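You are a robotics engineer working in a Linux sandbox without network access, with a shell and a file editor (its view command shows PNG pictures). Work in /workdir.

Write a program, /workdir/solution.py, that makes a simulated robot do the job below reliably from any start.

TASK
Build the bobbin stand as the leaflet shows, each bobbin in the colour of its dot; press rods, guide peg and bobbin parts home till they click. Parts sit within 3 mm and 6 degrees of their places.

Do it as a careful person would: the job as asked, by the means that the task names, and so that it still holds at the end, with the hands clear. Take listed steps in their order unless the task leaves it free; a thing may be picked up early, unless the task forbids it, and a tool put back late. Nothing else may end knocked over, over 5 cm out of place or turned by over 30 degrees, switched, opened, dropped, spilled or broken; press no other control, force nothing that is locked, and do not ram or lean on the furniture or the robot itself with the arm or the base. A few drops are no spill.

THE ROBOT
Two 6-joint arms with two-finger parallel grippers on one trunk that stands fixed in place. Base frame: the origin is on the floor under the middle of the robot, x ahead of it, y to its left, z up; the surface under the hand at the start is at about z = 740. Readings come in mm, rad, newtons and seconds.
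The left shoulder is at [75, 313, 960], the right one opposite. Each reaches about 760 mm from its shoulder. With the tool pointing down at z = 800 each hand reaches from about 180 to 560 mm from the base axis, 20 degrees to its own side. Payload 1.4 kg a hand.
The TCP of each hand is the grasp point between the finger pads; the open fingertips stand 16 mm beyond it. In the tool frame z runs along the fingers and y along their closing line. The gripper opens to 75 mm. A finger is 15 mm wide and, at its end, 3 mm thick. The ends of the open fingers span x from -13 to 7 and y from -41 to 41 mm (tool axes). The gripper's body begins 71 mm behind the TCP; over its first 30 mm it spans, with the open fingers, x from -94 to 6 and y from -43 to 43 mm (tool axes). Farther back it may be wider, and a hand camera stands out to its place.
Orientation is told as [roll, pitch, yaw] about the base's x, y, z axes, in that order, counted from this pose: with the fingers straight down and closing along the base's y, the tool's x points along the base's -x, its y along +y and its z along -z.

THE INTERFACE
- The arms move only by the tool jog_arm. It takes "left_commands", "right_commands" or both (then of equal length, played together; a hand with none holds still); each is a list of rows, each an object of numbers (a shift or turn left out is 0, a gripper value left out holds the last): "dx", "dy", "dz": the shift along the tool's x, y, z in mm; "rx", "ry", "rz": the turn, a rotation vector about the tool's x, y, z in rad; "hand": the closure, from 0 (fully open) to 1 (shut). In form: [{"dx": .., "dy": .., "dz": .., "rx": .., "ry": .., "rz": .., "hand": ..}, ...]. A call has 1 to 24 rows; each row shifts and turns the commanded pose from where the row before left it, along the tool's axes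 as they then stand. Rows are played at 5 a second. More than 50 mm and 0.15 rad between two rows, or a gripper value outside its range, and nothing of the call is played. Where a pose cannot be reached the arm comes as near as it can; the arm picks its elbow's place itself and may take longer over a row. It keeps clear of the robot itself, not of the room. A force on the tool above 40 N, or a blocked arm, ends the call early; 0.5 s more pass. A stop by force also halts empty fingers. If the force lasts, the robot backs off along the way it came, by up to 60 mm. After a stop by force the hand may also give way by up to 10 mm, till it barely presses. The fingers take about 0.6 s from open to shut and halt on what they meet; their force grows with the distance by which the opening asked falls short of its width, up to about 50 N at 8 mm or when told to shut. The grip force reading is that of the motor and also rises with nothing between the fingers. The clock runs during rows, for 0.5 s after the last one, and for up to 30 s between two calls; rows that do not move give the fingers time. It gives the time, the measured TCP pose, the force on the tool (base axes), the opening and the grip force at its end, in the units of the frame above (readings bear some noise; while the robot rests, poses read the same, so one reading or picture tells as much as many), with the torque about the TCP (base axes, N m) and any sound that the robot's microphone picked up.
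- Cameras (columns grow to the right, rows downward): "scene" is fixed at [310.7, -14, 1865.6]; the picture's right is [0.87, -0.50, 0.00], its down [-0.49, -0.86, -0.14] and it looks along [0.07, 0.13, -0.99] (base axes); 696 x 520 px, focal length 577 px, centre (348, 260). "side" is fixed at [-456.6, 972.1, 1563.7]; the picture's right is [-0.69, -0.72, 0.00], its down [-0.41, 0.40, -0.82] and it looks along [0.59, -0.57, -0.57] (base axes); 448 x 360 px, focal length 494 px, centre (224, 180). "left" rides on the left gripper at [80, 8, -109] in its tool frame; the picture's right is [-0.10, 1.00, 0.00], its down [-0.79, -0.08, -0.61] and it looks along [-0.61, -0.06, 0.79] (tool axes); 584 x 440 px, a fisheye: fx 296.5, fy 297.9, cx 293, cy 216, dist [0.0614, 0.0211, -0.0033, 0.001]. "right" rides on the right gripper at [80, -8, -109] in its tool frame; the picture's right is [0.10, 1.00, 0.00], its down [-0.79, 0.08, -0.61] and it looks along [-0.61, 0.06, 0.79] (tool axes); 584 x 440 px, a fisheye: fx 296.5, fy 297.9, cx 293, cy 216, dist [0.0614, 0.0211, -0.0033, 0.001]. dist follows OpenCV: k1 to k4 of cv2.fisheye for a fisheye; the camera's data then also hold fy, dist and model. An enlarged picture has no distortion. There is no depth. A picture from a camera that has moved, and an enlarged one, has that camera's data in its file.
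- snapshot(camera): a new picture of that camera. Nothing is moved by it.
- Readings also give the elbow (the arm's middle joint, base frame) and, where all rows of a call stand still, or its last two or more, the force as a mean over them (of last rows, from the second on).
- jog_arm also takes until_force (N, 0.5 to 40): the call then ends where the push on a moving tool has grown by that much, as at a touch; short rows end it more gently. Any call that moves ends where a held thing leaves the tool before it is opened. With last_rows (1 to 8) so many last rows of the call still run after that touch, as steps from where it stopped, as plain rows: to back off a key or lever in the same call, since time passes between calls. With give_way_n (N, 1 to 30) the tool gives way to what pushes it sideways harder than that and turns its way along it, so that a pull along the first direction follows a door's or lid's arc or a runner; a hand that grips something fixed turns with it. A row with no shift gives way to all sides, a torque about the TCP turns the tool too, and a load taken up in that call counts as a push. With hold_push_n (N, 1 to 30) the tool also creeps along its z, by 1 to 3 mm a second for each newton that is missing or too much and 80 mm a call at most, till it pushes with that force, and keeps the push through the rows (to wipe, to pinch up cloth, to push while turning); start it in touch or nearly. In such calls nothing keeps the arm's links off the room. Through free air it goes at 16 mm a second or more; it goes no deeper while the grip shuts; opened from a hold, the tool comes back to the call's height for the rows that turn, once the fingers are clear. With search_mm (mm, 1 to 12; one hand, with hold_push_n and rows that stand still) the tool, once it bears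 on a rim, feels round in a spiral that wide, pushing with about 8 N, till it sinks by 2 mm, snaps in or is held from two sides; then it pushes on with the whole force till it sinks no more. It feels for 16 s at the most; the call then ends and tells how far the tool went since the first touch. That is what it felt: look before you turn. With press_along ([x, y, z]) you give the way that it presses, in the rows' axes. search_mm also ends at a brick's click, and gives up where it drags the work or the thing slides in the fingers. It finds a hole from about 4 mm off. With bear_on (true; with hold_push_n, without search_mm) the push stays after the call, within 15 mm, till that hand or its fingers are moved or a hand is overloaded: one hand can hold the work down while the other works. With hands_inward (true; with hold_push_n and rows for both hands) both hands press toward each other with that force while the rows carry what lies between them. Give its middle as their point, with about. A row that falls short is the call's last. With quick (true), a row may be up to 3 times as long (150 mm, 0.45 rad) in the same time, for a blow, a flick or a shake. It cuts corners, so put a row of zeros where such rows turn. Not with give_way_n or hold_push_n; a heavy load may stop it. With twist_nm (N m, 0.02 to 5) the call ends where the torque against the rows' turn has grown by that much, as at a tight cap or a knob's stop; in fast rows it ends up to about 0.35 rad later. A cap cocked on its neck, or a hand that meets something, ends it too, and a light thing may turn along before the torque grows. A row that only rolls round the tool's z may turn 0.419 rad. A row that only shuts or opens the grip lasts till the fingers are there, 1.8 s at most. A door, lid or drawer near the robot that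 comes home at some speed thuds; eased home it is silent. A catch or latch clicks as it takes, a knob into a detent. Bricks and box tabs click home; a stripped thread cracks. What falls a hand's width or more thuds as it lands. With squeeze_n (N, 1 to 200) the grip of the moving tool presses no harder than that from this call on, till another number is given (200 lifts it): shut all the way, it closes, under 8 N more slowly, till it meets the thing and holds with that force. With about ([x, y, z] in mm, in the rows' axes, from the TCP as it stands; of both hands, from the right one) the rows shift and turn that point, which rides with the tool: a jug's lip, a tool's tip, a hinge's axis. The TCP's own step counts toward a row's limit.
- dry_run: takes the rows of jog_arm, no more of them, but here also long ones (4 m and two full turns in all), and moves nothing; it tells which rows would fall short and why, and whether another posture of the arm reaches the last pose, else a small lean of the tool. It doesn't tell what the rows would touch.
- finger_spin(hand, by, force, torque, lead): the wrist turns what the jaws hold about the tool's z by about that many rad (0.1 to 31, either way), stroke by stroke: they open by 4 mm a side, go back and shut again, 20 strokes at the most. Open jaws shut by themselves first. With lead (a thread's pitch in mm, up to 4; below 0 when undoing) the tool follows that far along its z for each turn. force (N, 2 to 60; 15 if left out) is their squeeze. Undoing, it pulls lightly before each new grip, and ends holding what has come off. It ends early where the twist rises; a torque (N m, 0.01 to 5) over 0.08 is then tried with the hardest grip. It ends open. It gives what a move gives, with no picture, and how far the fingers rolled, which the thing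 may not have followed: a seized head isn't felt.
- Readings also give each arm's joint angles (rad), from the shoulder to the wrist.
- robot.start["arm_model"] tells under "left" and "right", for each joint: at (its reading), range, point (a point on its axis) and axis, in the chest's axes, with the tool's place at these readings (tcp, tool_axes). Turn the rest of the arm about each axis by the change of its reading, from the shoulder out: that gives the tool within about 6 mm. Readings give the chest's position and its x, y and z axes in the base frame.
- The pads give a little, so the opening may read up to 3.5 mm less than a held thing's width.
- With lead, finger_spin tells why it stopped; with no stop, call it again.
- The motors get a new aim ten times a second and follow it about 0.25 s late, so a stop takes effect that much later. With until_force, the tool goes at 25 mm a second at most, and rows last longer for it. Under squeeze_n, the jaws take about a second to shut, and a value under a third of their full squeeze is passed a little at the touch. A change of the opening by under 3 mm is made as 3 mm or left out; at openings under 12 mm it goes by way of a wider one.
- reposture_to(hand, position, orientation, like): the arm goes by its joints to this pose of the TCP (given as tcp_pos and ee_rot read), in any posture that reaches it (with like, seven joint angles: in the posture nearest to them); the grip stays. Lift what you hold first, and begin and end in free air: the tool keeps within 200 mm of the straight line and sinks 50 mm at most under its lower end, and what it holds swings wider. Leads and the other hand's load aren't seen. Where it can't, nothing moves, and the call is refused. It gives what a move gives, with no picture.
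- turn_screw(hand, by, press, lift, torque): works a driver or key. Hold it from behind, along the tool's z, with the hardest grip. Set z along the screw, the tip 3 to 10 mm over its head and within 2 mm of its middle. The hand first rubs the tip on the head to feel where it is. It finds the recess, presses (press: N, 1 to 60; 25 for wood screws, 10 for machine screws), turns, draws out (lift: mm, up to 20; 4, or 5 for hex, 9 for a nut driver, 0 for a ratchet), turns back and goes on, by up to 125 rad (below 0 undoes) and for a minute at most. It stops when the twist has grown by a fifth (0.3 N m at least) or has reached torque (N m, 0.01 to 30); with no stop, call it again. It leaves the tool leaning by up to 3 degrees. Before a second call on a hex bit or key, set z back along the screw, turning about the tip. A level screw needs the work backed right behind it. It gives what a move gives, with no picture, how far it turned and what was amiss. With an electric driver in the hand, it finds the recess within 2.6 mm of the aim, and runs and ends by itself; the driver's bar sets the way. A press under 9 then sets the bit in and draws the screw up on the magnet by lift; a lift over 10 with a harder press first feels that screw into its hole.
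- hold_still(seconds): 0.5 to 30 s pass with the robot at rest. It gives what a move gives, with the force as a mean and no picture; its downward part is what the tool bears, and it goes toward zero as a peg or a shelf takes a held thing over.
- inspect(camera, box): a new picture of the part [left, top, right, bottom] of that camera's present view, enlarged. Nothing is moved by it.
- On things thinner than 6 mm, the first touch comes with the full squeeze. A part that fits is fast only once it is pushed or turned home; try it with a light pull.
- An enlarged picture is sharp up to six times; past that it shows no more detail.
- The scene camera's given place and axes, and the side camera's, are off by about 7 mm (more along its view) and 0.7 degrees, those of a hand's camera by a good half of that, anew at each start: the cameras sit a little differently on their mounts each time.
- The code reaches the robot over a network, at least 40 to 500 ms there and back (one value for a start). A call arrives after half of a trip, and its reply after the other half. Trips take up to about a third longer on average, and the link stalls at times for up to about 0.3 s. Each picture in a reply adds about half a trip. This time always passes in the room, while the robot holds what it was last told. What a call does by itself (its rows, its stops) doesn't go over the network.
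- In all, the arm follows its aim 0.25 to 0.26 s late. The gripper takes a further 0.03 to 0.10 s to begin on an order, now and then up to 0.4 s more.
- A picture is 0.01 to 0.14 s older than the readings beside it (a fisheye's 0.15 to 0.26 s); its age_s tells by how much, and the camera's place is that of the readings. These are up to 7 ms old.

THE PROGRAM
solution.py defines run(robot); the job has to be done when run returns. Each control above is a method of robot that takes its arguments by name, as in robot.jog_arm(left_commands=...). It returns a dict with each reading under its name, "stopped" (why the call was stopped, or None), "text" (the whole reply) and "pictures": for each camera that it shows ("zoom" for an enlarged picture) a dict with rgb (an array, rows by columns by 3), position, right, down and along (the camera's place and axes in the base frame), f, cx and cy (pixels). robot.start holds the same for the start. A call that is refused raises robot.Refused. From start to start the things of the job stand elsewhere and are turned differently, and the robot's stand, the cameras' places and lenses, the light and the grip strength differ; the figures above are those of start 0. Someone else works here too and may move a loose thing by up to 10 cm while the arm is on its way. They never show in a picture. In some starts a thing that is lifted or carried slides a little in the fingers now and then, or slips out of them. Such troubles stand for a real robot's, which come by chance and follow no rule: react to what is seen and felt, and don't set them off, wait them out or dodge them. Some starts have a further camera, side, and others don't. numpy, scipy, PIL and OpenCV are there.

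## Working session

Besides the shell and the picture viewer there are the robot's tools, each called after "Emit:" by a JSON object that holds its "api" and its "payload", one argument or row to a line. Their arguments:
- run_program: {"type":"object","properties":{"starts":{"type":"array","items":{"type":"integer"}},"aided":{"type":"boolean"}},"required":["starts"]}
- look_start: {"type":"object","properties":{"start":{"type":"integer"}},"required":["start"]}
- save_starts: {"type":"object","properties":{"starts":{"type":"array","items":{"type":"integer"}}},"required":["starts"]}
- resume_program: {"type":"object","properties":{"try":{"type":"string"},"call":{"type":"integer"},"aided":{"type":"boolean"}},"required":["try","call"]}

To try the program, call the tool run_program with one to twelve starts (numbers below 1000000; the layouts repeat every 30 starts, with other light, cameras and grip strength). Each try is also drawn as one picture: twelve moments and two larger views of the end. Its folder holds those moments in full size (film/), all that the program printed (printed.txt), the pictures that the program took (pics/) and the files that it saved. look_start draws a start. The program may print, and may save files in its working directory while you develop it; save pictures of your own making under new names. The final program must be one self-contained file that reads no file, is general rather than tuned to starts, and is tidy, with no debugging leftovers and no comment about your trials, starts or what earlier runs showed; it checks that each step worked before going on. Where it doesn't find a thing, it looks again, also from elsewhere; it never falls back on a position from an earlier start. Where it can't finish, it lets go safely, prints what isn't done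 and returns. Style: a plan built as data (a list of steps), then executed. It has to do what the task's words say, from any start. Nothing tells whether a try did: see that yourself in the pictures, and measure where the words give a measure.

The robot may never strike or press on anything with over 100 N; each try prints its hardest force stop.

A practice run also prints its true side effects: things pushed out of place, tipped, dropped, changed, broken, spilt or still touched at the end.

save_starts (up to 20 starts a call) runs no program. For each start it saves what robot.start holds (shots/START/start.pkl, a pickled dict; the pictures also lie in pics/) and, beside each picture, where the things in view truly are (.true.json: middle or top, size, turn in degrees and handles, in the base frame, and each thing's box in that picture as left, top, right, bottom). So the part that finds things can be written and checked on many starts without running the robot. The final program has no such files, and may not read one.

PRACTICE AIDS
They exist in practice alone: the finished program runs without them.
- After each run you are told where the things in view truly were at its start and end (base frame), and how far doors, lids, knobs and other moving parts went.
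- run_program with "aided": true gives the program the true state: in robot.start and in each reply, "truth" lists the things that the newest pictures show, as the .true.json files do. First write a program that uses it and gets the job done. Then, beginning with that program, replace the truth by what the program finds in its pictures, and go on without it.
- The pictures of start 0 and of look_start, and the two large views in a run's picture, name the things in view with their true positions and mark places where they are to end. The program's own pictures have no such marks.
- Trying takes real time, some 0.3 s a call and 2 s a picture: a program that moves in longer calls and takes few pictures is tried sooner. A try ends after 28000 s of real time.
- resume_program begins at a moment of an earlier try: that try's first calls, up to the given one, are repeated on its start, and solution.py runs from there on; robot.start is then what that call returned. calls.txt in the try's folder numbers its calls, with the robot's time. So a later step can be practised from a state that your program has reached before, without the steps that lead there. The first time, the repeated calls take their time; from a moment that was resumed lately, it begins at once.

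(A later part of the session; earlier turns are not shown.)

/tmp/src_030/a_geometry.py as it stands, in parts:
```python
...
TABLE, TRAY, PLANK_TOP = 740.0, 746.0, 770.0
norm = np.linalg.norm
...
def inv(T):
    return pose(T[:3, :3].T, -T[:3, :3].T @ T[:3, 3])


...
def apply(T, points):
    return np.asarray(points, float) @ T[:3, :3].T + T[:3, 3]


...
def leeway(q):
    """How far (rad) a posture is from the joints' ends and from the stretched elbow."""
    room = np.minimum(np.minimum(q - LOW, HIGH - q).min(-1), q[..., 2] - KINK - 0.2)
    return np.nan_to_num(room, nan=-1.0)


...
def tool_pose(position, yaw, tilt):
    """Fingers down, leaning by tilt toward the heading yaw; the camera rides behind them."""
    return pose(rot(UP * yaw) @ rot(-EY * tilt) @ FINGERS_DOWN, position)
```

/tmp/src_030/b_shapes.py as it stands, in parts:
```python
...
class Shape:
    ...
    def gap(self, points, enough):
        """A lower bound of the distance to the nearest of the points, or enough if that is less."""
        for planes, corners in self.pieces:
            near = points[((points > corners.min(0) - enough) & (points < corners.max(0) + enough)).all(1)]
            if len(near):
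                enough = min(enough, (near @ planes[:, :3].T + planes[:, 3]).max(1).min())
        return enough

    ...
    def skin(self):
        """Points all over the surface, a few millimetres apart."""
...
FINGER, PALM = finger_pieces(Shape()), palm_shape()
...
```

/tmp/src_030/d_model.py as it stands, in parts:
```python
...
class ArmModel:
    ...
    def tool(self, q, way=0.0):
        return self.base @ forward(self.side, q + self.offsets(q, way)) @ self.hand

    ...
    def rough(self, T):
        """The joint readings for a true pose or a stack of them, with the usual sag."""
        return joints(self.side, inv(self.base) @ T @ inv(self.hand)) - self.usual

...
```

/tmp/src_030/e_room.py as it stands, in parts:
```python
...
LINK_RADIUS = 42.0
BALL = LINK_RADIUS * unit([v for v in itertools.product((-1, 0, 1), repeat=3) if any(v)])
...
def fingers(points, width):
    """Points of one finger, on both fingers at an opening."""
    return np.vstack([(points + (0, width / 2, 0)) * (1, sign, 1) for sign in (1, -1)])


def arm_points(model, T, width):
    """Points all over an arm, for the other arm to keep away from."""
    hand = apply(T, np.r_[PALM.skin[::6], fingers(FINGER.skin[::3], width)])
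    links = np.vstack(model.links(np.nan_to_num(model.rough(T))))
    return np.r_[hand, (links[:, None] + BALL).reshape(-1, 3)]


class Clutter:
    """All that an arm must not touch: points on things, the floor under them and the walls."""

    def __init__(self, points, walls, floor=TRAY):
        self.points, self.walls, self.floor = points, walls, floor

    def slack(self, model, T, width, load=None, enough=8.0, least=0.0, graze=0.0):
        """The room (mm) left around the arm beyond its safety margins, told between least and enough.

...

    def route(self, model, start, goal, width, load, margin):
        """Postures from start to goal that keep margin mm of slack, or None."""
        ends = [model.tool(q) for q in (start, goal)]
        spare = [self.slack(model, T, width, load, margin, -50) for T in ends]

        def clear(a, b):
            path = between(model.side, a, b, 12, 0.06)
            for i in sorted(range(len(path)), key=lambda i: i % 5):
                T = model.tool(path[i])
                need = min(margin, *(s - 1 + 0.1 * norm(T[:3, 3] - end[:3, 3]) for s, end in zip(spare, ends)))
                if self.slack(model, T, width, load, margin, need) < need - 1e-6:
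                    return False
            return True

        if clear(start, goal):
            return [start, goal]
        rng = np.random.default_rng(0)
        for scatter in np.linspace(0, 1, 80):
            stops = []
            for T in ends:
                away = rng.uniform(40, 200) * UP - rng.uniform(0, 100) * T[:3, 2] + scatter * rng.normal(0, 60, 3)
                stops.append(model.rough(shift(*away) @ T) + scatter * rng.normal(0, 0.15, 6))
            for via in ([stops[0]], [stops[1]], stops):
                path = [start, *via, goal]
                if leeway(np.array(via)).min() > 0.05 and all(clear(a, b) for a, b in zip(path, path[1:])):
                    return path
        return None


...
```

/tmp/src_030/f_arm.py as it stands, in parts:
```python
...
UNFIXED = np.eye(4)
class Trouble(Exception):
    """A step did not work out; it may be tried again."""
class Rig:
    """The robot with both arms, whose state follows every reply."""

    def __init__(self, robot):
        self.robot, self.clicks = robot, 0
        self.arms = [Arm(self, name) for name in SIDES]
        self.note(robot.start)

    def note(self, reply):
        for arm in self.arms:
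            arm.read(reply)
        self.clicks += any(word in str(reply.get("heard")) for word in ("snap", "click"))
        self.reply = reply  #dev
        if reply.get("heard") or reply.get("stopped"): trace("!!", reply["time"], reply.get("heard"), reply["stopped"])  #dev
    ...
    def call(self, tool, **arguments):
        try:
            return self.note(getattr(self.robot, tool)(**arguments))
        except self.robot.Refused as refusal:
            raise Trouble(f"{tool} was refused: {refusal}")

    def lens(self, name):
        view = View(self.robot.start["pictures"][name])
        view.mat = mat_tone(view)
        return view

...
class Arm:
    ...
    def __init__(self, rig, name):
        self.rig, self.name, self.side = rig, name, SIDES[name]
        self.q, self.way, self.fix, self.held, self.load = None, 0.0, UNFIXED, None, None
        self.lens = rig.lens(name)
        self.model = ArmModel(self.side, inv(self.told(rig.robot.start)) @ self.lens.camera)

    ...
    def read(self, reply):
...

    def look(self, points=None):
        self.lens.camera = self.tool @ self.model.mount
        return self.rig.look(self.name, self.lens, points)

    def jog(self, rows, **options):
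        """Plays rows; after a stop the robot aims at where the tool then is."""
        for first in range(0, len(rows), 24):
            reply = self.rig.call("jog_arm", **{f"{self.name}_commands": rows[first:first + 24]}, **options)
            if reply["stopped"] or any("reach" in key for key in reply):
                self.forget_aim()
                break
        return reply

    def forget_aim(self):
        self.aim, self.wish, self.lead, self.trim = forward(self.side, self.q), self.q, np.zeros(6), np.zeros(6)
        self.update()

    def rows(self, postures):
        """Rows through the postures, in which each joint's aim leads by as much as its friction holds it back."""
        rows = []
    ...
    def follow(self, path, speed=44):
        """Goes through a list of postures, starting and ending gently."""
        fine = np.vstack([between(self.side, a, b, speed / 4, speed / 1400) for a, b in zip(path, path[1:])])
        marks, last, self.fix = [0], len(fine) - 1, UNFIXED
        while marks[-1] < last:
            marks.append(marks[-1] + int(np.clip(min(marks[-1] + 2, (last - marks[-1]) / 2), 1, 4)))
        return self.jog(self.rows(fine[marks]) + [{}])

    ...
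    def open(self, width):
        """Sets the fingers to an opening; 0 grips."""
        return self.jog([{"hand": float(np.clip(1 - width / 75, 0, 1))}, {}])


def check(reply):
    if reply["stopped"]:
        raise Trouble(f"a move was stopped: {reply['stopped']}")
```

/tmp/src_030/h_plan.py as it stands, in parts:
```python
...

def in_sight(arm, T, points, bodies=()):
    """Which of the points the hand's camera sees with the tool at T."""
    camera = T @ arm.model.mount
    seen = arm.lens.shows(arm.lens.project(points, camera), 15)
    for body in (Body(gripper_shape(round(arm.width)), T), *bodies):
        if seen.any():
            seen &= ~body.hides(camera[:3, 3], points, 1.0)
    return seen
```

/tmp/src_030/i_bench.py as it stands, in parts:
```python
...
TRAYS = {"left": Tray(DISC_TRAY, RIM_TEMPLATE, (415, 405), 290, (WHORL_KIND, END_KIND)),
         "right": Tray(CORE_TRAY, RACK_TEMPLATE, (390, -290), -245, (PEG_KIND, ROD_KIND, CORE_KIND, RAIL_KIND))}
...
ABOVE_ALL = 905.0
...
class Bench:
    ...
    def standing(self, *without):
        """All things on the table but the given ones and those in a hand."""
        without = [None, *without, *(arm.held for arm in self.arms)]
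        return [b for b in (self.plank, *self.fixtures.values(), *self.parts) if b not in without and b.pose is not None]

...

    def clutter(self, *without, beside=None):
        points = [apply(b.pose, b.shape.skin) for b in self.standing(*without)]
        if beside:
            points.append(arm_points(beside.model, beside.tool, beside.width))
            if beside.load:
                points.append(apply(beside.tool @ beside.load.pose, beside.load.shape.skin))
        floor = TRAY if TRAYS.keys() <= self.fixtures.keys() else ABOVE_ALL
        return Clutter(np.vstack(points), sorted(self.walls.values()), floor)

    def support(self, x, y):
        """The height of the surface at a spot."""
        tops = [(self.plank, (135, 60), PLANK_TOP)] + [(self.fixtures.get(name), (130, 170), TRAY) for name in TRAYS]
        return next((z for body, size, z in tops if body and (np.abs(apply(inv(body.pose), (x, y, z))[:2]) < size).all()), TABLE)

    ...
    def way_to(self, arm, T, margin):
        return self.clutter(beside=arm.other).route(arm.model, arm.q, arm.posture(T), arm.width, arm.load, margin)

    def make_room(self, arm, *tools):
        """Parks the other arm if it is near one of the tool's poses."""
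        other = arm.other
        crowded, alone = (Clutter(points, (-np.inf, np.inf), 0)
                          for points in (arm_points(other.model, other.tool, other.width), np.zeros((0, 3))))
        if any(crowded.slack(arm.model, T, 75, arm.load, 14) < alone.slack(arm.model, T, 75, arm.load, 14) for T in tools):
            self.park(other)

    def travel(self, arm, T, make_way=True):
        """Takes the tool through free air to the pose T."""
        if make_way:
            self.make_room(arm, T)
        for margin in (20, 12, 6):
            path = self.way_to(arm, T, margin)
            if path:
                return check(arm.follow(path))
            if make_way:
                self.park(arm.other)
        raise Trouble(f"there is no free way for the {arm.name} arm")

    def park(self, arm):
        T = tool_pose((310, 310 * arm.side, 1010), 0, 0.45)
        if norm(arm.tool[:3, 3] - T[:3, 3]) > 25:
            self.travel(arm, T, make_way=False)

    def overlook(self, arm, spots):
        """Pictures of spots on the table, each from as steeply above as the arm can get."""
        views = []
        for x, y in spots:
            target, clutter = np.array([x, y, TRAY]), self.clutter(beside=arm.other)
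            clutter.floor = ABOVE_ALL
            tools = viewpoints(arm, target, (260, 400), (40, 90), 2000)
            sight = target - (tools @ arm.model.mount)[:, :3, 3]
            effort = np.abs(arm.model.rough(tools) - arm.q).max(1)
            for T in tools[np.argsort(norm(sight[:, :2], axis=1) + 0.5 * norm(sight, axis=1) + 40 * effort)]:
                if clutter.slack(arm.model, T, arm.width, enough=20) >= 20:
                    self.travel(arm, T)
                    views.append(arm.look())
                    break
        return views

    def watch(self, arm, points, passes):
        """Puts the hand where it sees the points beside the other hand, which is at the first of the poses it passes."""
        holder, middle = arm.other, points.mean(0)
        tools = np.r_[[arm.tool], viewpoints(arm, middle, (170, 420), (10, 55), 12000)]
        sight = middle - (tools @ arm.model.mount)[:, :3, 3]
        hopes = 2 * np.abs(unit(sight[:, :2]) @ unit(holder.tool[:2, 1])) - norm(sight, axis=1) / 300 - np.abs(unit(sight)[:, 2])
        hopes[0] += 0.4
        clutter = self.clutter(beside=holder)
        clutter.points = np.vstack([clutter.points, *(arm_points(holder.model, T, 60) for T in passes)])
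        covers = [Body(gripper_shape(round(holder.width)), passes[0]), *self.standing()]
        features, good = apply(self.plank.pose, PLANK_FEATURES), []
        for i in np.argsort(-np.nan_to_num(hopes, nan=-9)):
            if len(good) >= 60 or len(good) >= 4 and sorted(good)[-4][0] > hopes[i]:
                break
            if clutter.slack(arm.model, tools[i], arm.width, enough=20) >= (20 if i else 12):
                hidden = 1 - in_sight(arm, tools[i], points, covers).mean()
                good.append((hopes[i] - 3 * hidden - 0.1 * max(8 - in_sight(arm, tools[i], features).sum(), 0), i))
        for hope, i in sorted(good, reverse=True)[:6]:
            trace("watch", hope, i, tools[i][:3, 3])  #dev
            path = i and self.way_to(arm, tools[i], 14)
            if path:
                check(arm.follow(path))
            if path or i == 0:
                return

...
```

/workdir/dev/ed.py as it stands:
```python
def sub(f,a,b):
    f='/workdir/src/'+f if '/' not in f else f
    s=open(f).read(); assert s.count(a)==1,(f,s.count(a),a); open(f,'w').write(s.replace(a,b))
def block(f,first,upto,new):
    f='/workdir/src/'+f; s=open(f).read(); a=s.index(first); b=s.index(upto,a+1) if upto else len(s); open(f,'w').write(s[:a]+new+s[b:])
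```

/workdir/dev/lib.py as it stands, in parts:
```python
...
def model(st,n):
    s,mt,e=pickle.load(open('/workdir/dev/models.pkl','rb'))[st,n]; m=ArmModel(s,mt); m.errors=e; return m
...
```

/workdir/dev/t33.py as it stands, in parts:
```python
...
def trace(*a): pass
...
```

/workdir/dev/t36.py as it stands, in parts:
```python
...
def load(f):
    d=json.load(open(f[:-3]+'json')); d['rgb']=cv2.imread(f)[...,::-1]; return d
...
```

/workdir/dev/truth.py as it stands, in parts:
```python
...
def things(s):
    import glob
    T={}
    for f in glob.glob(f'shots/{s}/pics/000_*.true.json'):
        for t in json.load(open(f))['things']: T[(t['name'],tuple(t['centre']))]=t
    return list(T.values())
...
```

```bash
cd /workdir && sed -n 1176,1262p runs/030_start10/trace.txt | sed 's/  */ /g' | cut -c1-160 | grep -v '^ pic'
```

```text
=== rail left -0.67 30 30 seat 2245.7
round 0.93 100 [-0.79 0.03 2.47]
sharpen rail 0.96 0.95 275 [-0.79 -2.78 1.87 -8.37 0.08 0.03]
settle [-0.82 1.82 -2.07 -0.42 -0.21 0.1 ] 2.87
settle [ 1.11 -1.18 1.49 0.22 -0.19 -0.01] 2.2
settle [ 4.48 -3. 5.57 0.44 0.39 -0.21] 7.75
settle [ 3.19 -3.4 3.43 0.56 0.4 -0.25] 5.79
settle [ 5.63 -5.91 6.29 1.01 0.64 -0.53] 10.3
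settle [ 2.89 -4.16 4.15 0.7 0.42 -0.2 ] 6.55
TROUBLE something is in the way of the left hand
plank 0.93 91
 plank moved by 0.59
tray 0.99 0.8 376.0 -158.0 244.0
 guess rail 0.89 0.73 [ 400.91 -169.41 755.54] 
 guess rod 1.0 0.45 [ 491.54 -178.51 820.83] spare
 guess rod 1.0 0.3 [ 474.69 -226.65 821.26] spare
 guess rod 1.0 0.28 [ 512.59 -132.7 821.42] spare
 guess rail 1.0 0.28 [402.87 96.36 897.52] spare
 guess rail 1.0 0.24 [403.59 96.67 906.72] spare
 guess rod 1.0 0.21 [ 449.1 -280.56 821.47] spare
 guess rail 0.71 0.49 [169.23 68.06 751.55] spare
 guess rail 0.68 0.52 [168.26 110.05 751.5 ] spare
=== rail left -0.65 29 30 seat 2317.9
round 0.93 102 [-2.24 0.36 0.87]
sharpen rail 0.97 1.0 276 [ 0.13 -2.93 0.25 -9.16 0.04 0.02]
TROUBLE the left arm cannot reach there
plank 0.95 93
 plank moved by 0.58
tray 0.99 0.79 376.0 -158.0 244.0
 guess rail 0.93 0.76 [ 400.5 -169.15 754.69] 
 guess rod 1.0 0.43 [ 491.27 -180.38 821.85] spare
 guess rod 1.0 0.31 [ 518.16 -135.68 822.86] spare
 guess rail 1.0 0.25 [403.8 95.79 897.24] spare
 guess rail 1.0 0.24 [401.94 96.41 905.61] spare
 guess rail 0.68 0.55 [168.67 114.45 752.66] spare
 guess rod 1.0 0.22 [ 476.07 -224.05 820.24] spare
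 guess rail 0.71 0.5 [169.34 62.79 751.79] spare
 guess rod 1.0 0.21 [ 450.29 -281.07 822.07] spare
=== rail left -0.65 30 30 seat 2384.3
round 0.94 102 [-1.99 0.47 1.68]
sharpen rail 0.99 1.0 278 [ 0.15 -2.74 0.41 -8.57 -0.04 0. ]
TROUBLE the left arm cannot reach there
plank 0.98 88
plank 1.0 164
 plank moved by 0.39
tray 1.0 0.8 376.0 -158.0 244.0
 guess rail 0.89 0.89 [ 398.4 -168.55 755.24] 
 guess rod 1.0 0.44 [ 491.26 -179.24 820.41] spare
 guess rod 1.0 0.27 [ 475.63 -226.2 821.06] spare
 guess rail 1.0 0.27 [403.19 97.7 898.38] spare
 guess rod 1.0 0.25 [ 450.49 -280.65 821.53] spare
 guess rail 0.68 0.55 [168.94 111.7 752.06] spare
 guess rail 1.0 0.23 [404.41 97.45 905.86] spare
 guess rod 1.0 0.22 [ 524.04 -138.91 822.33] spare
 guess rail 0.72 0.5 [169.92 62.32 752.04] spare
=== rail left -0.68 45 45 seat 2452.1
round 1.0 113 [1.63 1.43 1.29]
sharpen rail 0.98 1.0 255 [-0.24 0.17 -0.19 0.66 0.15 -0.03]
settle [-1.8 -1.8 1.16 -0.12 -0.37 -0.15] 2.8
settle [-2.17 -0.72 -1.23 -0.04 0.07 0.23] 2.59
settle [-1.11 -1.19 -0.34 0.09 0.09 0.14] 1.66
sharpen rail 1.0 0.95 503 [ 2.49 -0.93 0.39 0.3 -0.08 -0.25]
settle [ 0.5 -1.77 2.09 0.34 0.15 -0.02] 2.78
settle [-0.07 -0.84 -0.09 0.26 0.14 0.05] 0.85
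settle [-0.22 0.65 -0.1 0.11 -0.03 0.13] 0.69
grip 21.3 [-1.11 0.87 0.24]
feel 0.95 153 [ 0.27 0.3 0.5 0.18 0.04 -0.12]
CHECKPOINT 1301 cpu 221
feel 0.92 153 [-0.05 -0.04 0.1 0.04 0.01 -0.05]
watch 0.23 1275 [ 359.72 3.61 1001.29]
measure 0.92 501 0.78 45 [ 0.4 -0.5 -0.3 0.1 0. -0.1] [-0. 0.4 -0.2 0.1 0. -0. ]
 in hand [ 0.01 -0. -0.01 -0.03 0.03 -0.01]
 offset [[-4.6 0.46 38.54]
 [-4.55 0.66 35.19]] [ 0.97 -0.52]
measure 0.92 517 0.87 61 [-0.3 -0.2 0.1 0. -0.1 0.1] [ 0.1 -0.4 -0.2 0.2 0. 0. ]
```

```bash
cd /workdir && sed -n 865,893p runs/030_start3/trace.txt | sed 's/  */ /g' | cut -c1-160 | grep -v '^ pic'; echo; sed -n 991,1022p runs/030_start3/trace.txt | sed 's/  */ /g' | cut -c1-160 | grep -v '^ pic'
```

```text
=== orange end right -0.28 35 35 seat 1461.3
round 0.79 122 [ 0.09 0.4 -0.84]
 neighbour purple end 0.85 105
sharpen orange end 0.86 0.87 529 [-0.41 0. 0.08 -0.02 0.35 0. ]
settle [14.06 25.22 55.39 0.07 -1.77 -1.76] 62.47
settle [14.18 25.16 55.43 0.07 -1.77 -1.76] 62.5
settle [14.13 25.17 55.34 0.07 -1.77 -1.76] 62.42
settle [14.13 25.17 55.34 0.07 -1.77 -1.76] 62.42
settle [14.13 25.17 55.34 0.07 -1.77 -1.76] 62.42
settle [14.13 25.17 55.34 0.07 -1.77 -1.76] 62.42
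TROUBLE something is in the way of the right hand
plank 1.0 176
 plank moved by 2.76
tray 1.15 1.0 376.0 344.0 262.0
 guess purple end 1.03 0.88 [367.08 285.36 763.82] 
 guess teal end 1.0 0.91 [459.32 373.45 763.24] 
 guess orange end 1.04 0.86 [284.23 274.42 759.86] 
 guess orange end 1.0 0.68 [491.69 -93.43 872.3 ] spare
 guess orange end 1.0 0.56 [490.71 -94.75 864.37] spare
 guess purple end 0.62 0.74 [671.18 121.26 754.39] spare
 guess purple end 1.0 0.32 [400.67 55.64 872.73] spare
 guess purple end 1.0 0.31 [402.93 55.25 865.59] spare
 guess teal end 1.0 0.0 [445.03 -17.45 863. ] spare
 guess teal end 1.0 0.0 [445.03 -17.45 872. ] spare
 guess orange end 0.53 0.19 [642.02 126.04 755.2 ] spare
=== orange end right -0.26 34 35 seat 1537.1
round 0.82 127 [ 0.8 -1.31 0.17]

=== teal end left -0.13 27 25 seat 1716.5
round 0.9 139 [ 1.01 -1.85 -0.63]
 neighbour purple end 0.95 76
sharpen teal end 0.81 0.82 533 [ 0.21 -0.06 -0.2 -0.11 -0.09 -0. ]
settle [ 4.05 -1.43 0.22 0.23 0.13 -0.08] 4.3
settle [ 4.72 -1.01 0.76 0.06 0.2 -0.17] 4.89
settle [ 1.01 -1.27 0.04 0.16 -0.1 -0.06] 1.62
sharpen teal end 0.82 0.82 1041 [-0.46 0.18 0.08 0.07 0.05 -0. ]
settle [ 0.02 -0.62 -0.84 0.11 -0.36 0.07] 1.04
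settle [ 0.7 -0.28 -0.23 0.03 -0.12 0.11] 0.79
grip 21.2 [-0.24 0.09 0.38]
feel 0.86 399 [-0.26 -0.22 0.07 0. 0.08 0.04]
CHECKPOINT 1006 cpu 167
!! 1742.9 None stopped in row 5 (left hand): the held thing left the tool; the commanded pose is now the measured one
TROUBLE a move was stopped: stopped in row 5 (left hand): the held thing left the tool; the commanded pose is now the measured one
plank 0.99 176
 plank moved by 3.06
tray 1.13 1.0 376.0 344.0 82.0
 guess purple end 1.03 0.92 [367.22 285.93 763.44] 
 guess teal end 0.99 0.85 [478.51 347.75 762.06] 
 guess teal end 1.0 0.58 [451.45 -18.81 863.24] spare
 guess purple end 0.66 0.67 [670.87 123.2 754.82] spare
 guess teal end 1.0 0.31 [438.97 -17.74 873.48] spare
 guess purple end 1.0 0.25 [406.88 54.29 873.43] spare
 guess purple end 1.0 0.23 [405.9 59. 862.4] spare
 guess purple end 0.55 0.0 [712. 138. 755.] spare
 guess teal end 0.53 0.0 [722. 160. 755.] spare
=== teal end left -0.15 26 25 seat 1780.0
```

```bash
cd /workdir && sed -n 126,262p runs/030_start10/trace.txt | sed 's/  */ /g' | cut -c1-150 | grep -v -e '^ pic' -e 'spare$' -e '^settle'
```

```text
=== guide peg right -0.45 49 -40 seat 200.6
round 0.86 28 [-0.54 -0.23 -1.12]
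 neighbour rod 0.96 54
sharpen guide peg 0.89 0.9 105 [-0.07 0.07 -0.77 -0.07 -0.2 -0. ]
sharpen guide peg 0.91 0.9 208 [-0.72 0.3 0.46 -0.03 0.15 0. ]
grip 16.3 [ 0.32 -0.2 0.52]
feel 0.89 62 [-1.19 -0.07 1.19 0.2 -0.52 0.11]
CHECKPOINT 104 cpu 29
feel 0.78 63 [-0.24 0.04 0.44 -0.2 -0.04 -0.14]
watch 0.94 3747 [363.12 -29.51 862.99]
measure 0.85 79 0.99 209 [ 0. -0. 0. 0. -0. 0.] [-0.8 -0.2 0.7 -0.1 0.1 -0.1]
 in hand [-0.04 -0.07 0.03 0.04 -0.06 0.14]
 offset [[ 0.51 -1.29 39.33]] [-0.51 0.24]
measure 0.72 78 0.98 207 [ 0. -0. 0. -0. -0. 0.] [-0. -0.1 0.1 0. 0. -0. ]
 in hand [ 0.03 -0.17 0.33 0.34 0.74 0.36]
 offset [[-1.72 -0.99 17.8 ]] [0.85 0.16]
 bear 3 0 [-1.77 -0.65 17.65] [-1.5 -0.5 -0.5] False
 bear 5 2 [-1.87 -0.65 17.65] [-0.7 -0.3 -1. ] False
 bear 8 2.5 [-2.3 -1.76 11.94] [ 0.1 -0.3 3.7] False
 bear 0 0.0 [-2.75 -1.41 11.77] [ 0.95 -0.09 3.98] False
measure 0.82 79 0.97 199 [ 0. -0. 0. 0. 0. -0.] [ 0.7 0.1 -0.9 0. 0.1 0.1]
 in hand [ 0.08 0.16 -0.53 -0.55 -0.96 -0.46]
 offset [[-0.97 -2.82 13.85]] [-0.56 1.16]
 dip 9.0 13.84 [-1. -1.7 6.2]
 bear 3 0 [-1.58 -1.67 14.16] [ 0.43 -0.31 7.43] False
 bear 5 2 [-0.87 -3.19 12.46] [ 0.1 -0.6 9.1] False
 bear 8 2.5 [-0.34 -4.77 10.42] [-1. -0.2 16.4] False
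 bear 0 0.0 [-0.33 -4.75 10.54] [-0.62 0. 17.38] False
measure 0.8 81 0.96 212 [ 0. -0. 0. 0. -0. 0.] [ 3.8 0.4 -1.1 -0. 0.5 -0.2]
 in hand [ 0.09 -0.03 0.11 -0.01 -0.44 0.06]
 offset [[-0.88 -2.74 13.91]] [ 0.08 -0.41]
 dip 9.0 14.62 [-1.2 -0.5 16.6]
 bear 3 0 [-0.52 -2.54 15.45] [-0.83 1.58 17.75] False
 bear 5 2 [-0.63 -4.27 13.06] [-1. 0.4 20.9] False
!! 321.5 None stopped in row 24 (right hand): the arm was blocked; the commanded pose is now the measured one
TROUBLE a move was stopped: stopped in row 24 (right hand): the arm was blocked; the commanded pose is now the measured one
plank 1.0 203
 plank moved by 0.33
feel 0.19 63 [-1.32 0.15 -0.9 -0.21 0.34 -0.05]
feel 0.35 74 [-3.83 -1.75 0.36 -0.91 -3.37 -2.56]
feel 0.29 82 [-6. -0.18 3.16 -0.29 -6.1 -0.49]
watch 0.93 3747 [363.12 -29.51 862.99]
measure 0.34 83 0.9 190 [ 0. -0. 0. -0. 0. 0.] [-1. -0.4 0.8 0.1 0.1 -0. ]
feel 0.35 74 [ 0.21 0.06 0.15 0.26 -0.4 0.31]
feel 0.37 86 [ 0.58 0.36 -1.03 -0.73 -1.65 -0.48]
feel 0.28 82 [-2.67 2.48 2.26 1.79 -0.88 3.55]
measure 0.35 95 0.9 191 [ 0. -0. 0. -0. 0. 0.] [-0.7 -1. 0.1 -0. 0. 0. ]
TROUBLE the guide peg is not to be seen in the fingers
plank 0.97 199
 plank moved by 0.34
feel 0.24 74 [ 0.49 0.29 -0.8 -0.9 -0.02 -0.68]
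feel 0.25 80 [ 0.3 0.77 -0.56 -2.47 -0.48 -1.92]
feel 0.28 74 [-4.42 1.22 10.92 -2.14 -7.88 -1.36]
watch 0.72 2464 [366.87 64.83 848.75]
measure 0.2 215 0.95 710 [-0.7 0.5 -0.8 0.2 0.1 -0.1] [-1.1 -0.7 0.2 0.1 -0.1 0.1]
feel 0.28 74 [ 0.51 0.31 -0.83 -0.99 0.16 -0.76]
feel 0.25 76 [ 0.46 0.45 -2.5 -1.5 -3.97 -1.29]
feel 0.27 83 [-1.94 2.42 1.55 1.38 -2.39 3.34]
measure 0.22 214 0.95 710 [-0.7 0.5 -0.8 0.2 0.1 -0.1] [-1. -0.8 0.3 0.1 -0.1 0. ]
TROUBLE the guide peg is not to be seen in the fingers
plank 0.9 119
 plank moved by 1.1
CHECKPOINT 193 cpu 49
plank 0.91 138
 plank moved by 1.32
tray 1.06 0.77 404.0 -250.0 268.0
 guess rod 1.0 0.92 [ 522.89 -275.18 820.89] 
 guess rod 1.0 0.91 [ 528.07 -174.67 819.78] 
 guess rod 1.0 0.91 [ 525.25 -225.34 820.76] 
 guess purple core 0.99 0.85 [ 351.52 -160.01 763.31] 
 guess teal core 0.93 0.9 [ 248.19 -337.36 781.26] 
 guess orange core 0.97 0.83 [ 305.93 -250.99 762.47] 
 guess rail 0.85 0.89 [ 427.23 -250.51 754.75] 
 guess guide peg 0.99 0.64 [309.71 -4.35 747.89] 
 guess guide peg 0.99 0.61 [314.2 1.91 748.44] taken
examine 0.92 0.45 [ 0.31 -0.18 -3.94 3.47 -7.13 -0.09]
=== guide peg left -0.67 39 -50 seat 430.9
```

```bash
cd /workdir && sed -n 140,194p runs/030_start10/trace.txt | sed 's/  */ /g' | cut -c1-150 | grep -v -e '^ pic' -e 'spare$' -e '^measure' -e 'in hand'; grep -a -c "^settle" runs/030_start{0,3,10}/trace.txt; grep -a "bear 0 " runs/030_start10/trace.txt | sed 's/  */ /g' | awk '{print}' | cut -c1-90 | head -50
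```

```text
grip 16.3 [ 0.32 -0.2 0.52]
feel 0.89 62 [-1.19 -0.07 1.19 0.2 -0.52 0.11]
CHECKPOINT 104 cpu 29
feel 0.78 63 [-0.24 0.04 0.44 -0.2 -0.04 -0.14]
watch 0.94 3747 [363.12 -29.51 862.99]
 offset [[ 0.51 -1.29 39.33]] [-0.51 0.24]
 offset [[-1.72 -0.99 17.8 ]] [0.85 0.16]
settle [-1.51 1.4 1.6 -0.63 -0.46 -0.5 ] 3.02
settle [-1.68 1.62 1.51 -0.7 -0.56 -0.58] 3.29
settle [-1.74 1.67 1.52 -0.72 -0.59 -0.59] 3.38
settle [-1.78 1.63 1.52 -0.71 -0.61 -0.59] 3.39
settle [-1.76 1.53 1.51 -0.77 -0.62 -0.52] 3.32
settle [-1.77 1.54 1.47 -0.78 -0.64 -0.53] 3.33
 bear 3 0 [-1.77 -0.65 17.65] [-1.5 -0.5 -0.5] False
 bear 5 2 [-1.87 -0.65 17.65] [-0.7 -0.3 -1. ] False
 bear 8 2.5 [-2.3 -1.76 11.94] [ 0.1 -0.3 3.7] False
 bear 0 0.0 [-2.75 -1.41 11.77] [ 0.95 -0.09 3.98] False
 offset [[-0.97 -2.82 13.85]] [-0.56 1.16]
settle [ 1.9 2.12 -0.9 -0.34 0.83 0.03] 3.4
settle [ 1.72 1.65 -0.51 -0.44 0.54 -0.38] 2.91
settle [ 1.85 1.95 -1.02 -0.46 0.31 -0.25] 3.21
settle [ 2.17 1.81 -0.99 -0.75 0.39 -0.47] 3.52
settle [ 1.7 2.06 -1.16 -0.37 0.01 -0.36] 3.15
settle [ 1.79 2.12 -1.3 -0.36 0. -0.32] 3.29
 dip 9.0 13.84 [-1. -1.7 6.2]
 bear 3 0 [-1.58 -1.67 14.16] [ 0.43 -0.31 7.43] False
 bear 5 2 [-0.87 -3.19 12.46] [ 0.1 -0.6 9.1] False
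 bear 8 2.5 [-0.34 -4.77 10.42] [-1. -0.2 16.4] False
 bear 0 0.0 [-0.33 -4.75 10.54] [-0.62 0. 17.38] False
 offset [[-0.88 -2.74 13.91]] [ 0.08 -0.41]
settle [ 2.43 3.16 -0.21 0.04 -0.39 0.17] 3.8
settle [ 2.43 3.16 -0.21 0.04 -0.39 0.17] 3.8
settle [ 2.45 3.09 -0.19 0.04 -0.39 0.16] 3.75
settle [ 2.45 3.09 -0.19 0.04 -0.39 0.16] 3.75
settle [ 2.45 3.09 -0.19 0.04 -0.39 0.16] 3.75
settle [ 2.45 3.09 -0.19 0.04 -0.39 0.16] 3.75
 dip 9.0 14.62 [-1.2 -0.5 16.6]
 bear 3 0 [-0.52 -2.54 15.45] [-0.83 1.58 17.75] False
 bear 5 2 [-0.63 -4.27 13.06] [-1. 0.4 20.9] False
!! 321.5 None stopped in row 24 (right hand): the arm was blocked; the commanded pose is now the measured one
TROUBLE a move was stopped: stopped in row 24 (right hand): the arm was blocked; the commanded pose is now the measured one
runs/030_start0/trace.txt:121
runs/030_start3/trace.txt:270
runs/030_start10/trace.txt:247
 bear 0 0.0 [-2.75 -1.41 11.77] [ 0.95 -0.09 3.98] False
 bear 0 0.0 [-0.33 -4.75 10.54] [-0.62 0. 17.38] False
 bear 0 0.0 [ 0.17 -0.5 6.04] [-0.26 -0.26 -0.16] False
 bear 0 0.0 [ 0.05 -0.4 0.55] [-1.21 0.02 -1.46] True
 bear 0 0.0 [0.28 0.03 0.19] [ 0.91 1.14 -1.62] True
 bear 0 0.0 [-0.4 -1.91 19.1 ] [-0.31 0.03 -0.87] False
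 bear 0 0.0 [-3.75 0.73 19.58] [-0.25 -0.11 -0.79] False
 bear 0 0.0 [-2.16 0.54 7.01] [-0.22 0.2 -1.34] False
 bear 0 0.0 [-1.88 -0.17 -0.08] [ 2.26 -1.21 -2.82] True
 bear 0 0.0 [-0.78 -0.13 0.1 ] [ 0.17 2.14 -2.71] True
 bear 0 0.0 [ 0.45 -0.13 1.27] [-0.14 -0.21 -0.72] False
 bear 0 0.0 [ -0.55 0.26 117.07] [ 0.95 -0.57 -0.49] False
 bear 0 0.0 [-0.22 -1.11 1.04] [ 0.52 0.43 -0.52] False
 bear 0 0.0 [-1.15 -0.92 1.75] [ 0.09 1. -0.56] False
 bear 0 0.0 [ 0.1 -0.41 0.73] [ 0.36 -0.04 -0.84] False
 bear 0 0.0 [ -2.3 -2.84 104.2 ] [ 0.85 0.53 -0.55] False
 bear 0 0.0 [-1.41 0.46 -0.7 ] [-0.11 -0.22 -0.84] True
 bear 0 0.0 [-145.12 -397.36 -48.54] [ 0.6 -2.96 12.43] False
 bear 0 0.0 [1.41 1.62 5.5 ] [ 0.07 -0.19 -0.34] False
 bear 0 0.0 [ 1.49 1.54 -0.27] [-0.5 0.74 -0.3 ] True
 bear 0 0.0 [ 0.37 -0.87 12.43] [-0.19 0.02 -0.52] False
 bear 0 0.0 [ 0.48 0.18 10.2 ] [-0.34 -0.41 -0.55] False
 bear 0 0.0 [ 0.06 1.45 11.91] [-0.1 0.19 -0.77] False
 bear 0 0.0 [-2.05 -0.27 8.77] [ 0.3 -0.18 -0.72] False
 bear 0 0.0 [ 1.29 -0.44 1.15] [ 0.26 0.98 -1.28] True
 bear 0 0.0 [ 0.17 1.8 34.89] [ 0.59 -0.46 -0.08] False
 bear 0 0.0 [0.53 1.07 0.63] [-1.04 0.44 -0.54] False
 bear 0 0.0 [-0.02 -0.3 0.31] [-0.99 -0.04 -0.15] False
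 bear 0 0.0 [-0.27 0.72 6.65] [-0.23 -0.34 -0.58] False
 bear 0 0.0 [0.11 0.11 5.16] [-0.03 0.16 -1.01] False
 bear 0 0.0 [ 0.2 1.07 -0.27] [-0.34 0.07 -0.01] True
 bear 0 0.0 [ 1.45 -6.1 53.99] [-0.65 0.58 -0.58] False
 bear 0 0.0 [ 0.23 -0.21 45.75] [-0.84 0.56 -0.66] False
 bear 0 0.0 [ 0.26 -0.62 -0.3 ] [-0.37 0.3 0.5 ] False
 bear 0 0.0 [ 0.75 -0.78 0.05] [-0.12 0.14 1.96] False
 bear 0 0.0 [-0.39 -0.96 5.43] [ 0.57 -0.19 -0.46] False
 bear 0 0.0 [ 0.31 -0.26 1.63] [ 0.57 -0.05 -0.84] False
 bear 0 0.0 [-0.17 -0.49 1.5 ] [ 0.4 -0.24 -0.92] False
 bear 0 0.0 [-0.57 0.09 0.94] [-0.12 -0.07 -1.37] False
```

```bash
cd /workdir && cat dev/ed.py
cat > /tmp/e1.py <<'EOF'
exec(open('/workdir/dev/ed.py').read())
block('e_room.py','class Clutter:','    def route(','''def room_around(points, T, links, width, load, enough, least=0.0):
    """The room (mm) between points and an arm with its load, beyond the safety margins; told between least and enough."""
    local = apply(inv(T), points[norm(points - apply(T, (-10, 0, -90)), axis=1) < 150 + enough])
    room = PALM.gap(local, enough + 4) - 4
    local[:, 1] = np.abs(local[:, 1]) - width / 2
    room = FINGER.gap(local, room + 1) - 1
    reach = LINK_RADIUS + 8 + enough
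    near = points[((points > links.min(0) - reach) & (points < links.max(0) + reach)).all(1)]
    if room >= least and len(near):
        room = min(room, cdist(near, links).min() - LINK_RADIUS - 8)
    if room >= least and load:
        room = load.shape.gap(apply(inv(T @ load.pose), points), room)
    return room


class Clutter:
    """All that an arm must not touch: points on things, the floor, the walls, and by a wide berth the other arm."""

    def __init__(self, points, walls, floor, other, berth):
        self.points, self.walls, self.floor, self.other, self.berth = points, walls, floor, other, berth

    def slack(self, model, T, width, load=None, enough=8.0, least=0.0, graze=0.0):
        """The room (mm) left around the arm, told between least and enough.

        The fingertips are taken to be graze mm farther from the floor than they are.
        """
        q = model.rough(T)
        if leeway(q) < -0.1:
            return -100.0
        upper, links = model.links(q)
        tips, palm = apply(T, fingers(FINGER.corners, width)), apply(T, PALM.corners)
        sideways = np.r_[tips[:, 1], palm[:, 1], links[:, 1] - LINK_RADIUS, links[:, 1] + LINK_RADIUS]
        slack = min(enough, tips[:, 2].min() + graze - self.floor, palm[:, 2].min() - self.floor - 4,
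                    sideways.min() - self.walls[0], self.walls[1] - sideways.max(),
                    PALM.gap(apply(inv(T), upper), 99) - LINK_RADIUS - 5)
        if load:
            slack = min(slack, apply(T @ load.pose, load.shape.corners)[:, 2].min() - self.floor)
        for points, berth in ((self.other, self.berth), (self.points, 0)):
            if slack >= least and len(points):
                slack = room_around(points, T, links, width, load, slack + berth, least + berth) - berth
        return slack

''')
sub('f_arm.py','''    """The robot with both arms, whose state follows every reply."""

    def __init__(self, robot):
        self.robot, self.clicks = robot, 0
''','''    """The robot with both arms, whose state follows every reply. The arms keep berth mm more from each other than from things."""

    def __init__(self, robot):
        self.robot, self.clicks, self.berth = robot, 0, 35.0
''')
sub('f_arm.py','''        self.q, self.way, self.fix, self.held, self.load = None, 0.0, UNFIXED, None, None
''','''        self.q, self.way, self.fix, self.astray = None, 0.0, UNFIXED, False
        self.held = self.load = None
''')
block('f_arm.py','    def jog(','    def forget_aim(','''    def jog(self, rows, **options):
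        """Plays rows. After a stop the robot aims at where the tool then is; after falling short, somewhere near."""
        for first in range(0, len(rows), 24):
            reply = self.rig.call("jog_arm", **{f"{self.name}_commands": rows[first:first + 24]}, **options)
            if any("reach" in key for key in reply):
                trace("SHORT", [(key, reply[key]) for key in reply if "reach" in key], self.tool[:3, 3], self.other.tool[:3, 3], self.q)  #dev
                self.forget_aim()
                self.astray, self.rig.berth = True, min(self.rig.berth + 10, 75)
                raise Trouble(f"the {self.name} arm fell short")
            if reply["stopped"]:
                self.forget_aim()
                break
        return reply

''')
sub('f_arm.py','''        """Goes through a list of postures, starting and ending gently."""
''','''        """Goes from free air through a list of postures, starting and ending gently."""
        if self.astray:
            self.forget_aim()
        self.astray = False
''')
block('i_bench.py','    def clutter(','    def support(','''    def clutter(self, *without, beside=None, passes=()):
        """All but the given things, beside an arm that stays where it is or passes some poses."""
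        points = np.vstack([apply(b.pose, b.shape.skin) for b in self.standing(*without)])
        floor = TRAY if TRAYS.keys() <= self.fixtures.keys() else ABOVE_ALL
        other = np.vstack([beside.points(T) for T in (beside.tool, *passes)]) if beside else []
        return Clutter(points, sorted(self.walls.values()), floor, other, self.rig.berth)

''')
block('e_room.py','def arm_points(','def room_around(','')
sub('f_arm.py','''    def look(self, points=None):
        self.lens.camera''','''    def points(self, T):
        """Points all over the arm and its load with the tool at T, for the other arm to keep away from."""
        hand = [PALM.skin[::6], fingers(FINGER.skin[::3], self.width)]
        if self.load:
            hand.append(apply(self.load.pose, self.load.shape.skin[::6]))
        links = np.vstack(self.model.links(np.nan_to_num(self.model.rough(T))))
        return np.r_[apply(T, np.vstack(hand)), (links[:, None] + BALL).reshape(-1, 3)]

    def look(self, points=None):
        self.lens.camera''')
block('i_bench.py','    def make_room(','    def overlook(','''    def make_room(self, arm, *tools):
        """Parks the other arm if it is near one of the tool's poses."""
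        points, enough = arm.other.points(arm.other.tool), self.rig.berth + 10
        for T in tools:
            links = arm.model.links(np.nan_to_num(arm.model.rough(T)))[1]
            if room_around(points, T, links, arm.width, arm.load, enough) < enough - 1:
                return self.park(arm.other, *tools)

    def travel(self, arm, T, make_way=True):
        """Takes the tool through free air to the pose T."""
        if make_way:
            self.make_room(arm, T)
        for margin in (20, 12, 6):
            path = self.way_to(arm, T, margin)
            if path:
                return check(arm.follow(path))
            if make_way:
                self.park(arm.other, T)
        raise Trouble(f"there is no free way for the {arm.name} arm")

    def park(self, arm, *passes):
        """Takes an arm to its own side, clear of the other and of the poses that this will pass."""
        clutter = self.clutter(beside=arm.other, passes=passes)
        for T in parking(arm):
            if clutter.slack(arm.model, T, arm.width, arm.load, 20) >= 19.9:
                if norm(arm.tool[:3, 3] - T[:3, 3]) > 25:
                    self.travel(arm, T, make_way=False)
                return
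        raise Trouble(f"the {arm.name} arm cannot get out of the way")

''')
sub('i_bench.py','''        clutter = self.clutter(beside=holder)
        clutter.points = np.vstack([clutter.points, *(arm_points(holder.model, T, 60) for T in passes)])
''','''        clutter = self.clutter(beside=holder, passes=passes)
''')
sub('h_plan.py','def in_sight(','''def parking(arm):
    """Tool poses on an arm's own side, the handiest first."""
    spots = itertools.product((310, 230), (310, 390, 470), (1010, 1100, 1190), (0, 0.6, 1.2), (0.45, 1.0))
    tools = np.array([tool_pose((x, y * arm.side, z), yaw * arm.side, tilt) for x, y, z, yaw, tilt in spots])
    postures = arm.model.rough(tools)
    order = np.argsort(norm(postures - postures[0], axis=1))
    return tools[order][leeway(postures[order]) > 0.15]


def in_sight(''')
EOF
python3 /tmp/e1.py; grep -n "arm_points" src/*.py dev/t33.py
```

```text
def sub(f,a,b):
    f='/workdir/src/'+f if '/' not in f else f
    s=open(f).read(); assert s.count(a)==1,(f,s.count(a),a); open(f,'w').write(s.replace(a,b))
def block(f,first,upto,new):
    f='/workdir/src/'+f; s=open(f).read(); a=s.index(first); b=s.index(upto,a+1) if upto else len(s); open(f,'w').write(s[:a]+new+s[b:])
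```

```bash
cd /workdir && cat dev/truth.py; cat dev/t33.py; python3 - <<'EOF'
import sys; sys.path.insert(0,'dev')
from truth import things
for s in range(20):
    T=things(s); T=T.values() if isinstance(T,dict) else T
    print(s,[(t['name'][-14:],[round(v) for v in t['centre'][:2]],round(t['yaw'])) for t in T if 'tray' in t['name'] or 'plank' in t['name']])
EOF
```

```text
import json, pickle, numpy as np
def things(s):
    import glob
    T={}
    for f in glob.glob(f'shots/{s}/pics/000_*.true.json'):
        for t in json.load(open(f))['things']: T[(t['name'],tuple(t['centre']))]=t
    return list(T.values())
if __name__=='__main__':
  for s in range(20):
    T=things(s); P=[t for t in T if 'plank' in t['name']][0]; a=np.radians(P['yaw']); R=np.array([[np.cos(a),-np.sin(a)],[np.sin(a),np.cos(a)]])
    H=np.array([[-88,16],[0,16],[88,16],[44,-40]])@R.T+P['centre'][:2]
    d=lambda p,s: np.linalg.norm(np.atleast_2d(p)[:,:2]-[60,300*s],axis=1).astype(int).tolist()
    g=lambda n: np.array([t['centre'] for t in T if n in t['name']])
    print(s,'holes R',d(H,-1),'L',d(H,1),'| R: rod',d(g('rod'),-1),'peg',d(g('peg'),-1),'core',d([t['centre'] for t in T if t['name'].endswith('core')],-1),'rail',d(g('rail'),-1),'| L: whorl',d(g('whorl'),1),'end',d([t['centre'] for t in T if t['name'].endswith('end')],1))
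# offline planner test on the saved layouts
exec(open('dev/lib.py').read()); exec(open('dev/trace.py').read())
from truth import things
def trace(*a): pass
class R: pass
tl=lambda T: round(np.degrees(np.arctan2(-T[2,0],-T[2,2])))
for s in map(int,sys.argv[1:]):
    r=R(); r.start=pickle.load(open(f'shots/{s}/start.pkl','rb')); T=things(s); rng=np.random.default_rng(s)
    if s==0: T.append(dict(name='bobbin core tray',centre=[328,-178,755],yaw=-93))
    b=Bench(Rig(r),[]); b.plank=Body(PLANK,true_pose([t for t in T if 'plank' in t['name']][0])); b.rig.look=lambda *a: b.scene; b.find_leaflet()
    for t in T:
        k=true_kind(t['name'])
        if k: b.parts.append(Part(k,t['name'].split()[0] if k in (WHORL_KIND,CORE_KIND,END_KIND) else None,true_pose(t)))
        elif 'tray' in t['name']: n='right' if 'core' in t['name'] else 'left'; b.fixtures[n]=Body(TRAYS[n].shape,true_pose(t)); b.walls[n]=t['centre'][1]+TRAYS[n].wall
    if 'right' not in b.fixtures:
        rods=np.array([p.middle for p in b.parts if p.kind is ROD_KIND]); 
        if len(rods)<3: print(s,'no right tray'); continue
        rods=rods[np.argsort(-rods[:,1])]; y=heading(rods[-1]-rods[0]); M=flat(*rods[1,:2],740,y)@shift(30,-120,0); b.fixtures['right']=Body(CORE_TRAY,M); b.walls['right']=M[1,3]-245
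    out=[]; t0=time.time()
    for st in PLAN:
        c=[p for p in b.parts if p.kind is st.kind and p.colour==st.colour and not p.seated]
        seat=b.plank.pose@shift(*st.seat)
        if not c: out.append('?'); p=Part(st.kind,st.colour,seat); p.seated=True; b.parts.append(p); continue
        p=max(c,key=lambda p:p.middle[1]); txt=''
        rise=lambda st: st.gates[0]-st.seat[2]+HOVER
        for _ in range(7):
            t=time.time(); P=b.planner(p); m=P.first_move(P.stances(p.pose),seat,rise(st),b.rests(p)); who=p
            if not m:
                B=b.blockers(p); txt+='['+','.join(map(str,B))+']'
                for who in B:
                    s2=next(x for x in PLAN if x.kind is who.kind and x.colour==who.colour); P=b.planner(who)
                    m=P.by_rest(P.stances(who.pose),b.plank.pose@shift(*s2.seat),rise(s2),b.rests(who,p))
                    if m: break
            if not m: txt+='NONE'; break
            txt+=f"{m.arm.name[0].upper()}{tl(m.pick.tool)}/{tl(m.place.tool)}{'e' if m.grasp.width>50 else ''}({m.score:.0f}{',%ds'%(time.time()-t) if time.time()-t>5 else ''})"
            if m.target is seat: break
            who.pose=m.target; txt+='>'
        if '>' in txt or 'NONE' in txt or m.score<-3.5 or st.kind is PEG_KIND: out.append(p.kind.name[:2]+':'+txt)
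        p.pose=seat; p.seated=True
    print(s,round(time.time()-t0),' '.join(out),flush=True)
0 [('in stand plank', [374, 146], -52), ('obbin end tray', [348, 483], -97)]
1 [('in stand plank', [396, 42], -10), ('obbin end tray', [399, 340], -83)]
2 [('in stand plank', [440, 106], 113), ('obbin end tray', [390, 442], -89)]
3 [('in stand plank', [463, -22], 120), ('bbin core tray', [392, -362], -89)]
4 [('in stand plank', [472, 69], -16), ('obbin end tray', [438, 394], -88)]
5 [('in stand plank', [457, 60], 7), ('bbin core tray', [427, -210], -90)]
6 [('in stand plank', [455, 113], -125), ('obbin end tray', [393, 434], -87)]
7 [('in stand plank', [437, 82], 147), ('obbin end tray', [453, 378], -88)]
8 [('in stand plank', [403, 78], -50), ('bbin core tray', [389, -262], -84)]
9 [('in stand plank', [423, -10], -3), ('obbin end tray', [385, 385], -96)]
10 [('in stand plank', [392, 65], -22), ('obbin end tray', [397, 350], -90)]
11 [('in stand plank', [512, 140], 17), ('obbin end tray', [485, 462], -96)]
12 [('in stand plank', [388, 120], 142), ('bbin core tray', [393, -241], -84)]
13 [('in stand plank', [446, 77], -178), ('bbin core tray', [426, -224], -85)]
14 [('in stand plank', [407, 135], -24), ('obbin end tray', [388, 452], -85)]
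15 [('in stand plank', [481, 59], -38), ('obbin end tray', [482, 375], -89)]
16 [('in stand plank', [430, 83], -17), ('bbin core tray', [402, -212], -90)]
17 [('in stand plank', [488, -75], 50), ('bbin core tray', [442, -404], -87)]
18 [('in stand plank', [314, -2], -67), ('bbin core tray', [320, -343], -86)]
19 [('in stand plank', [530, 104], -73), ('obbin end tray', [466, 437], -92)]
```

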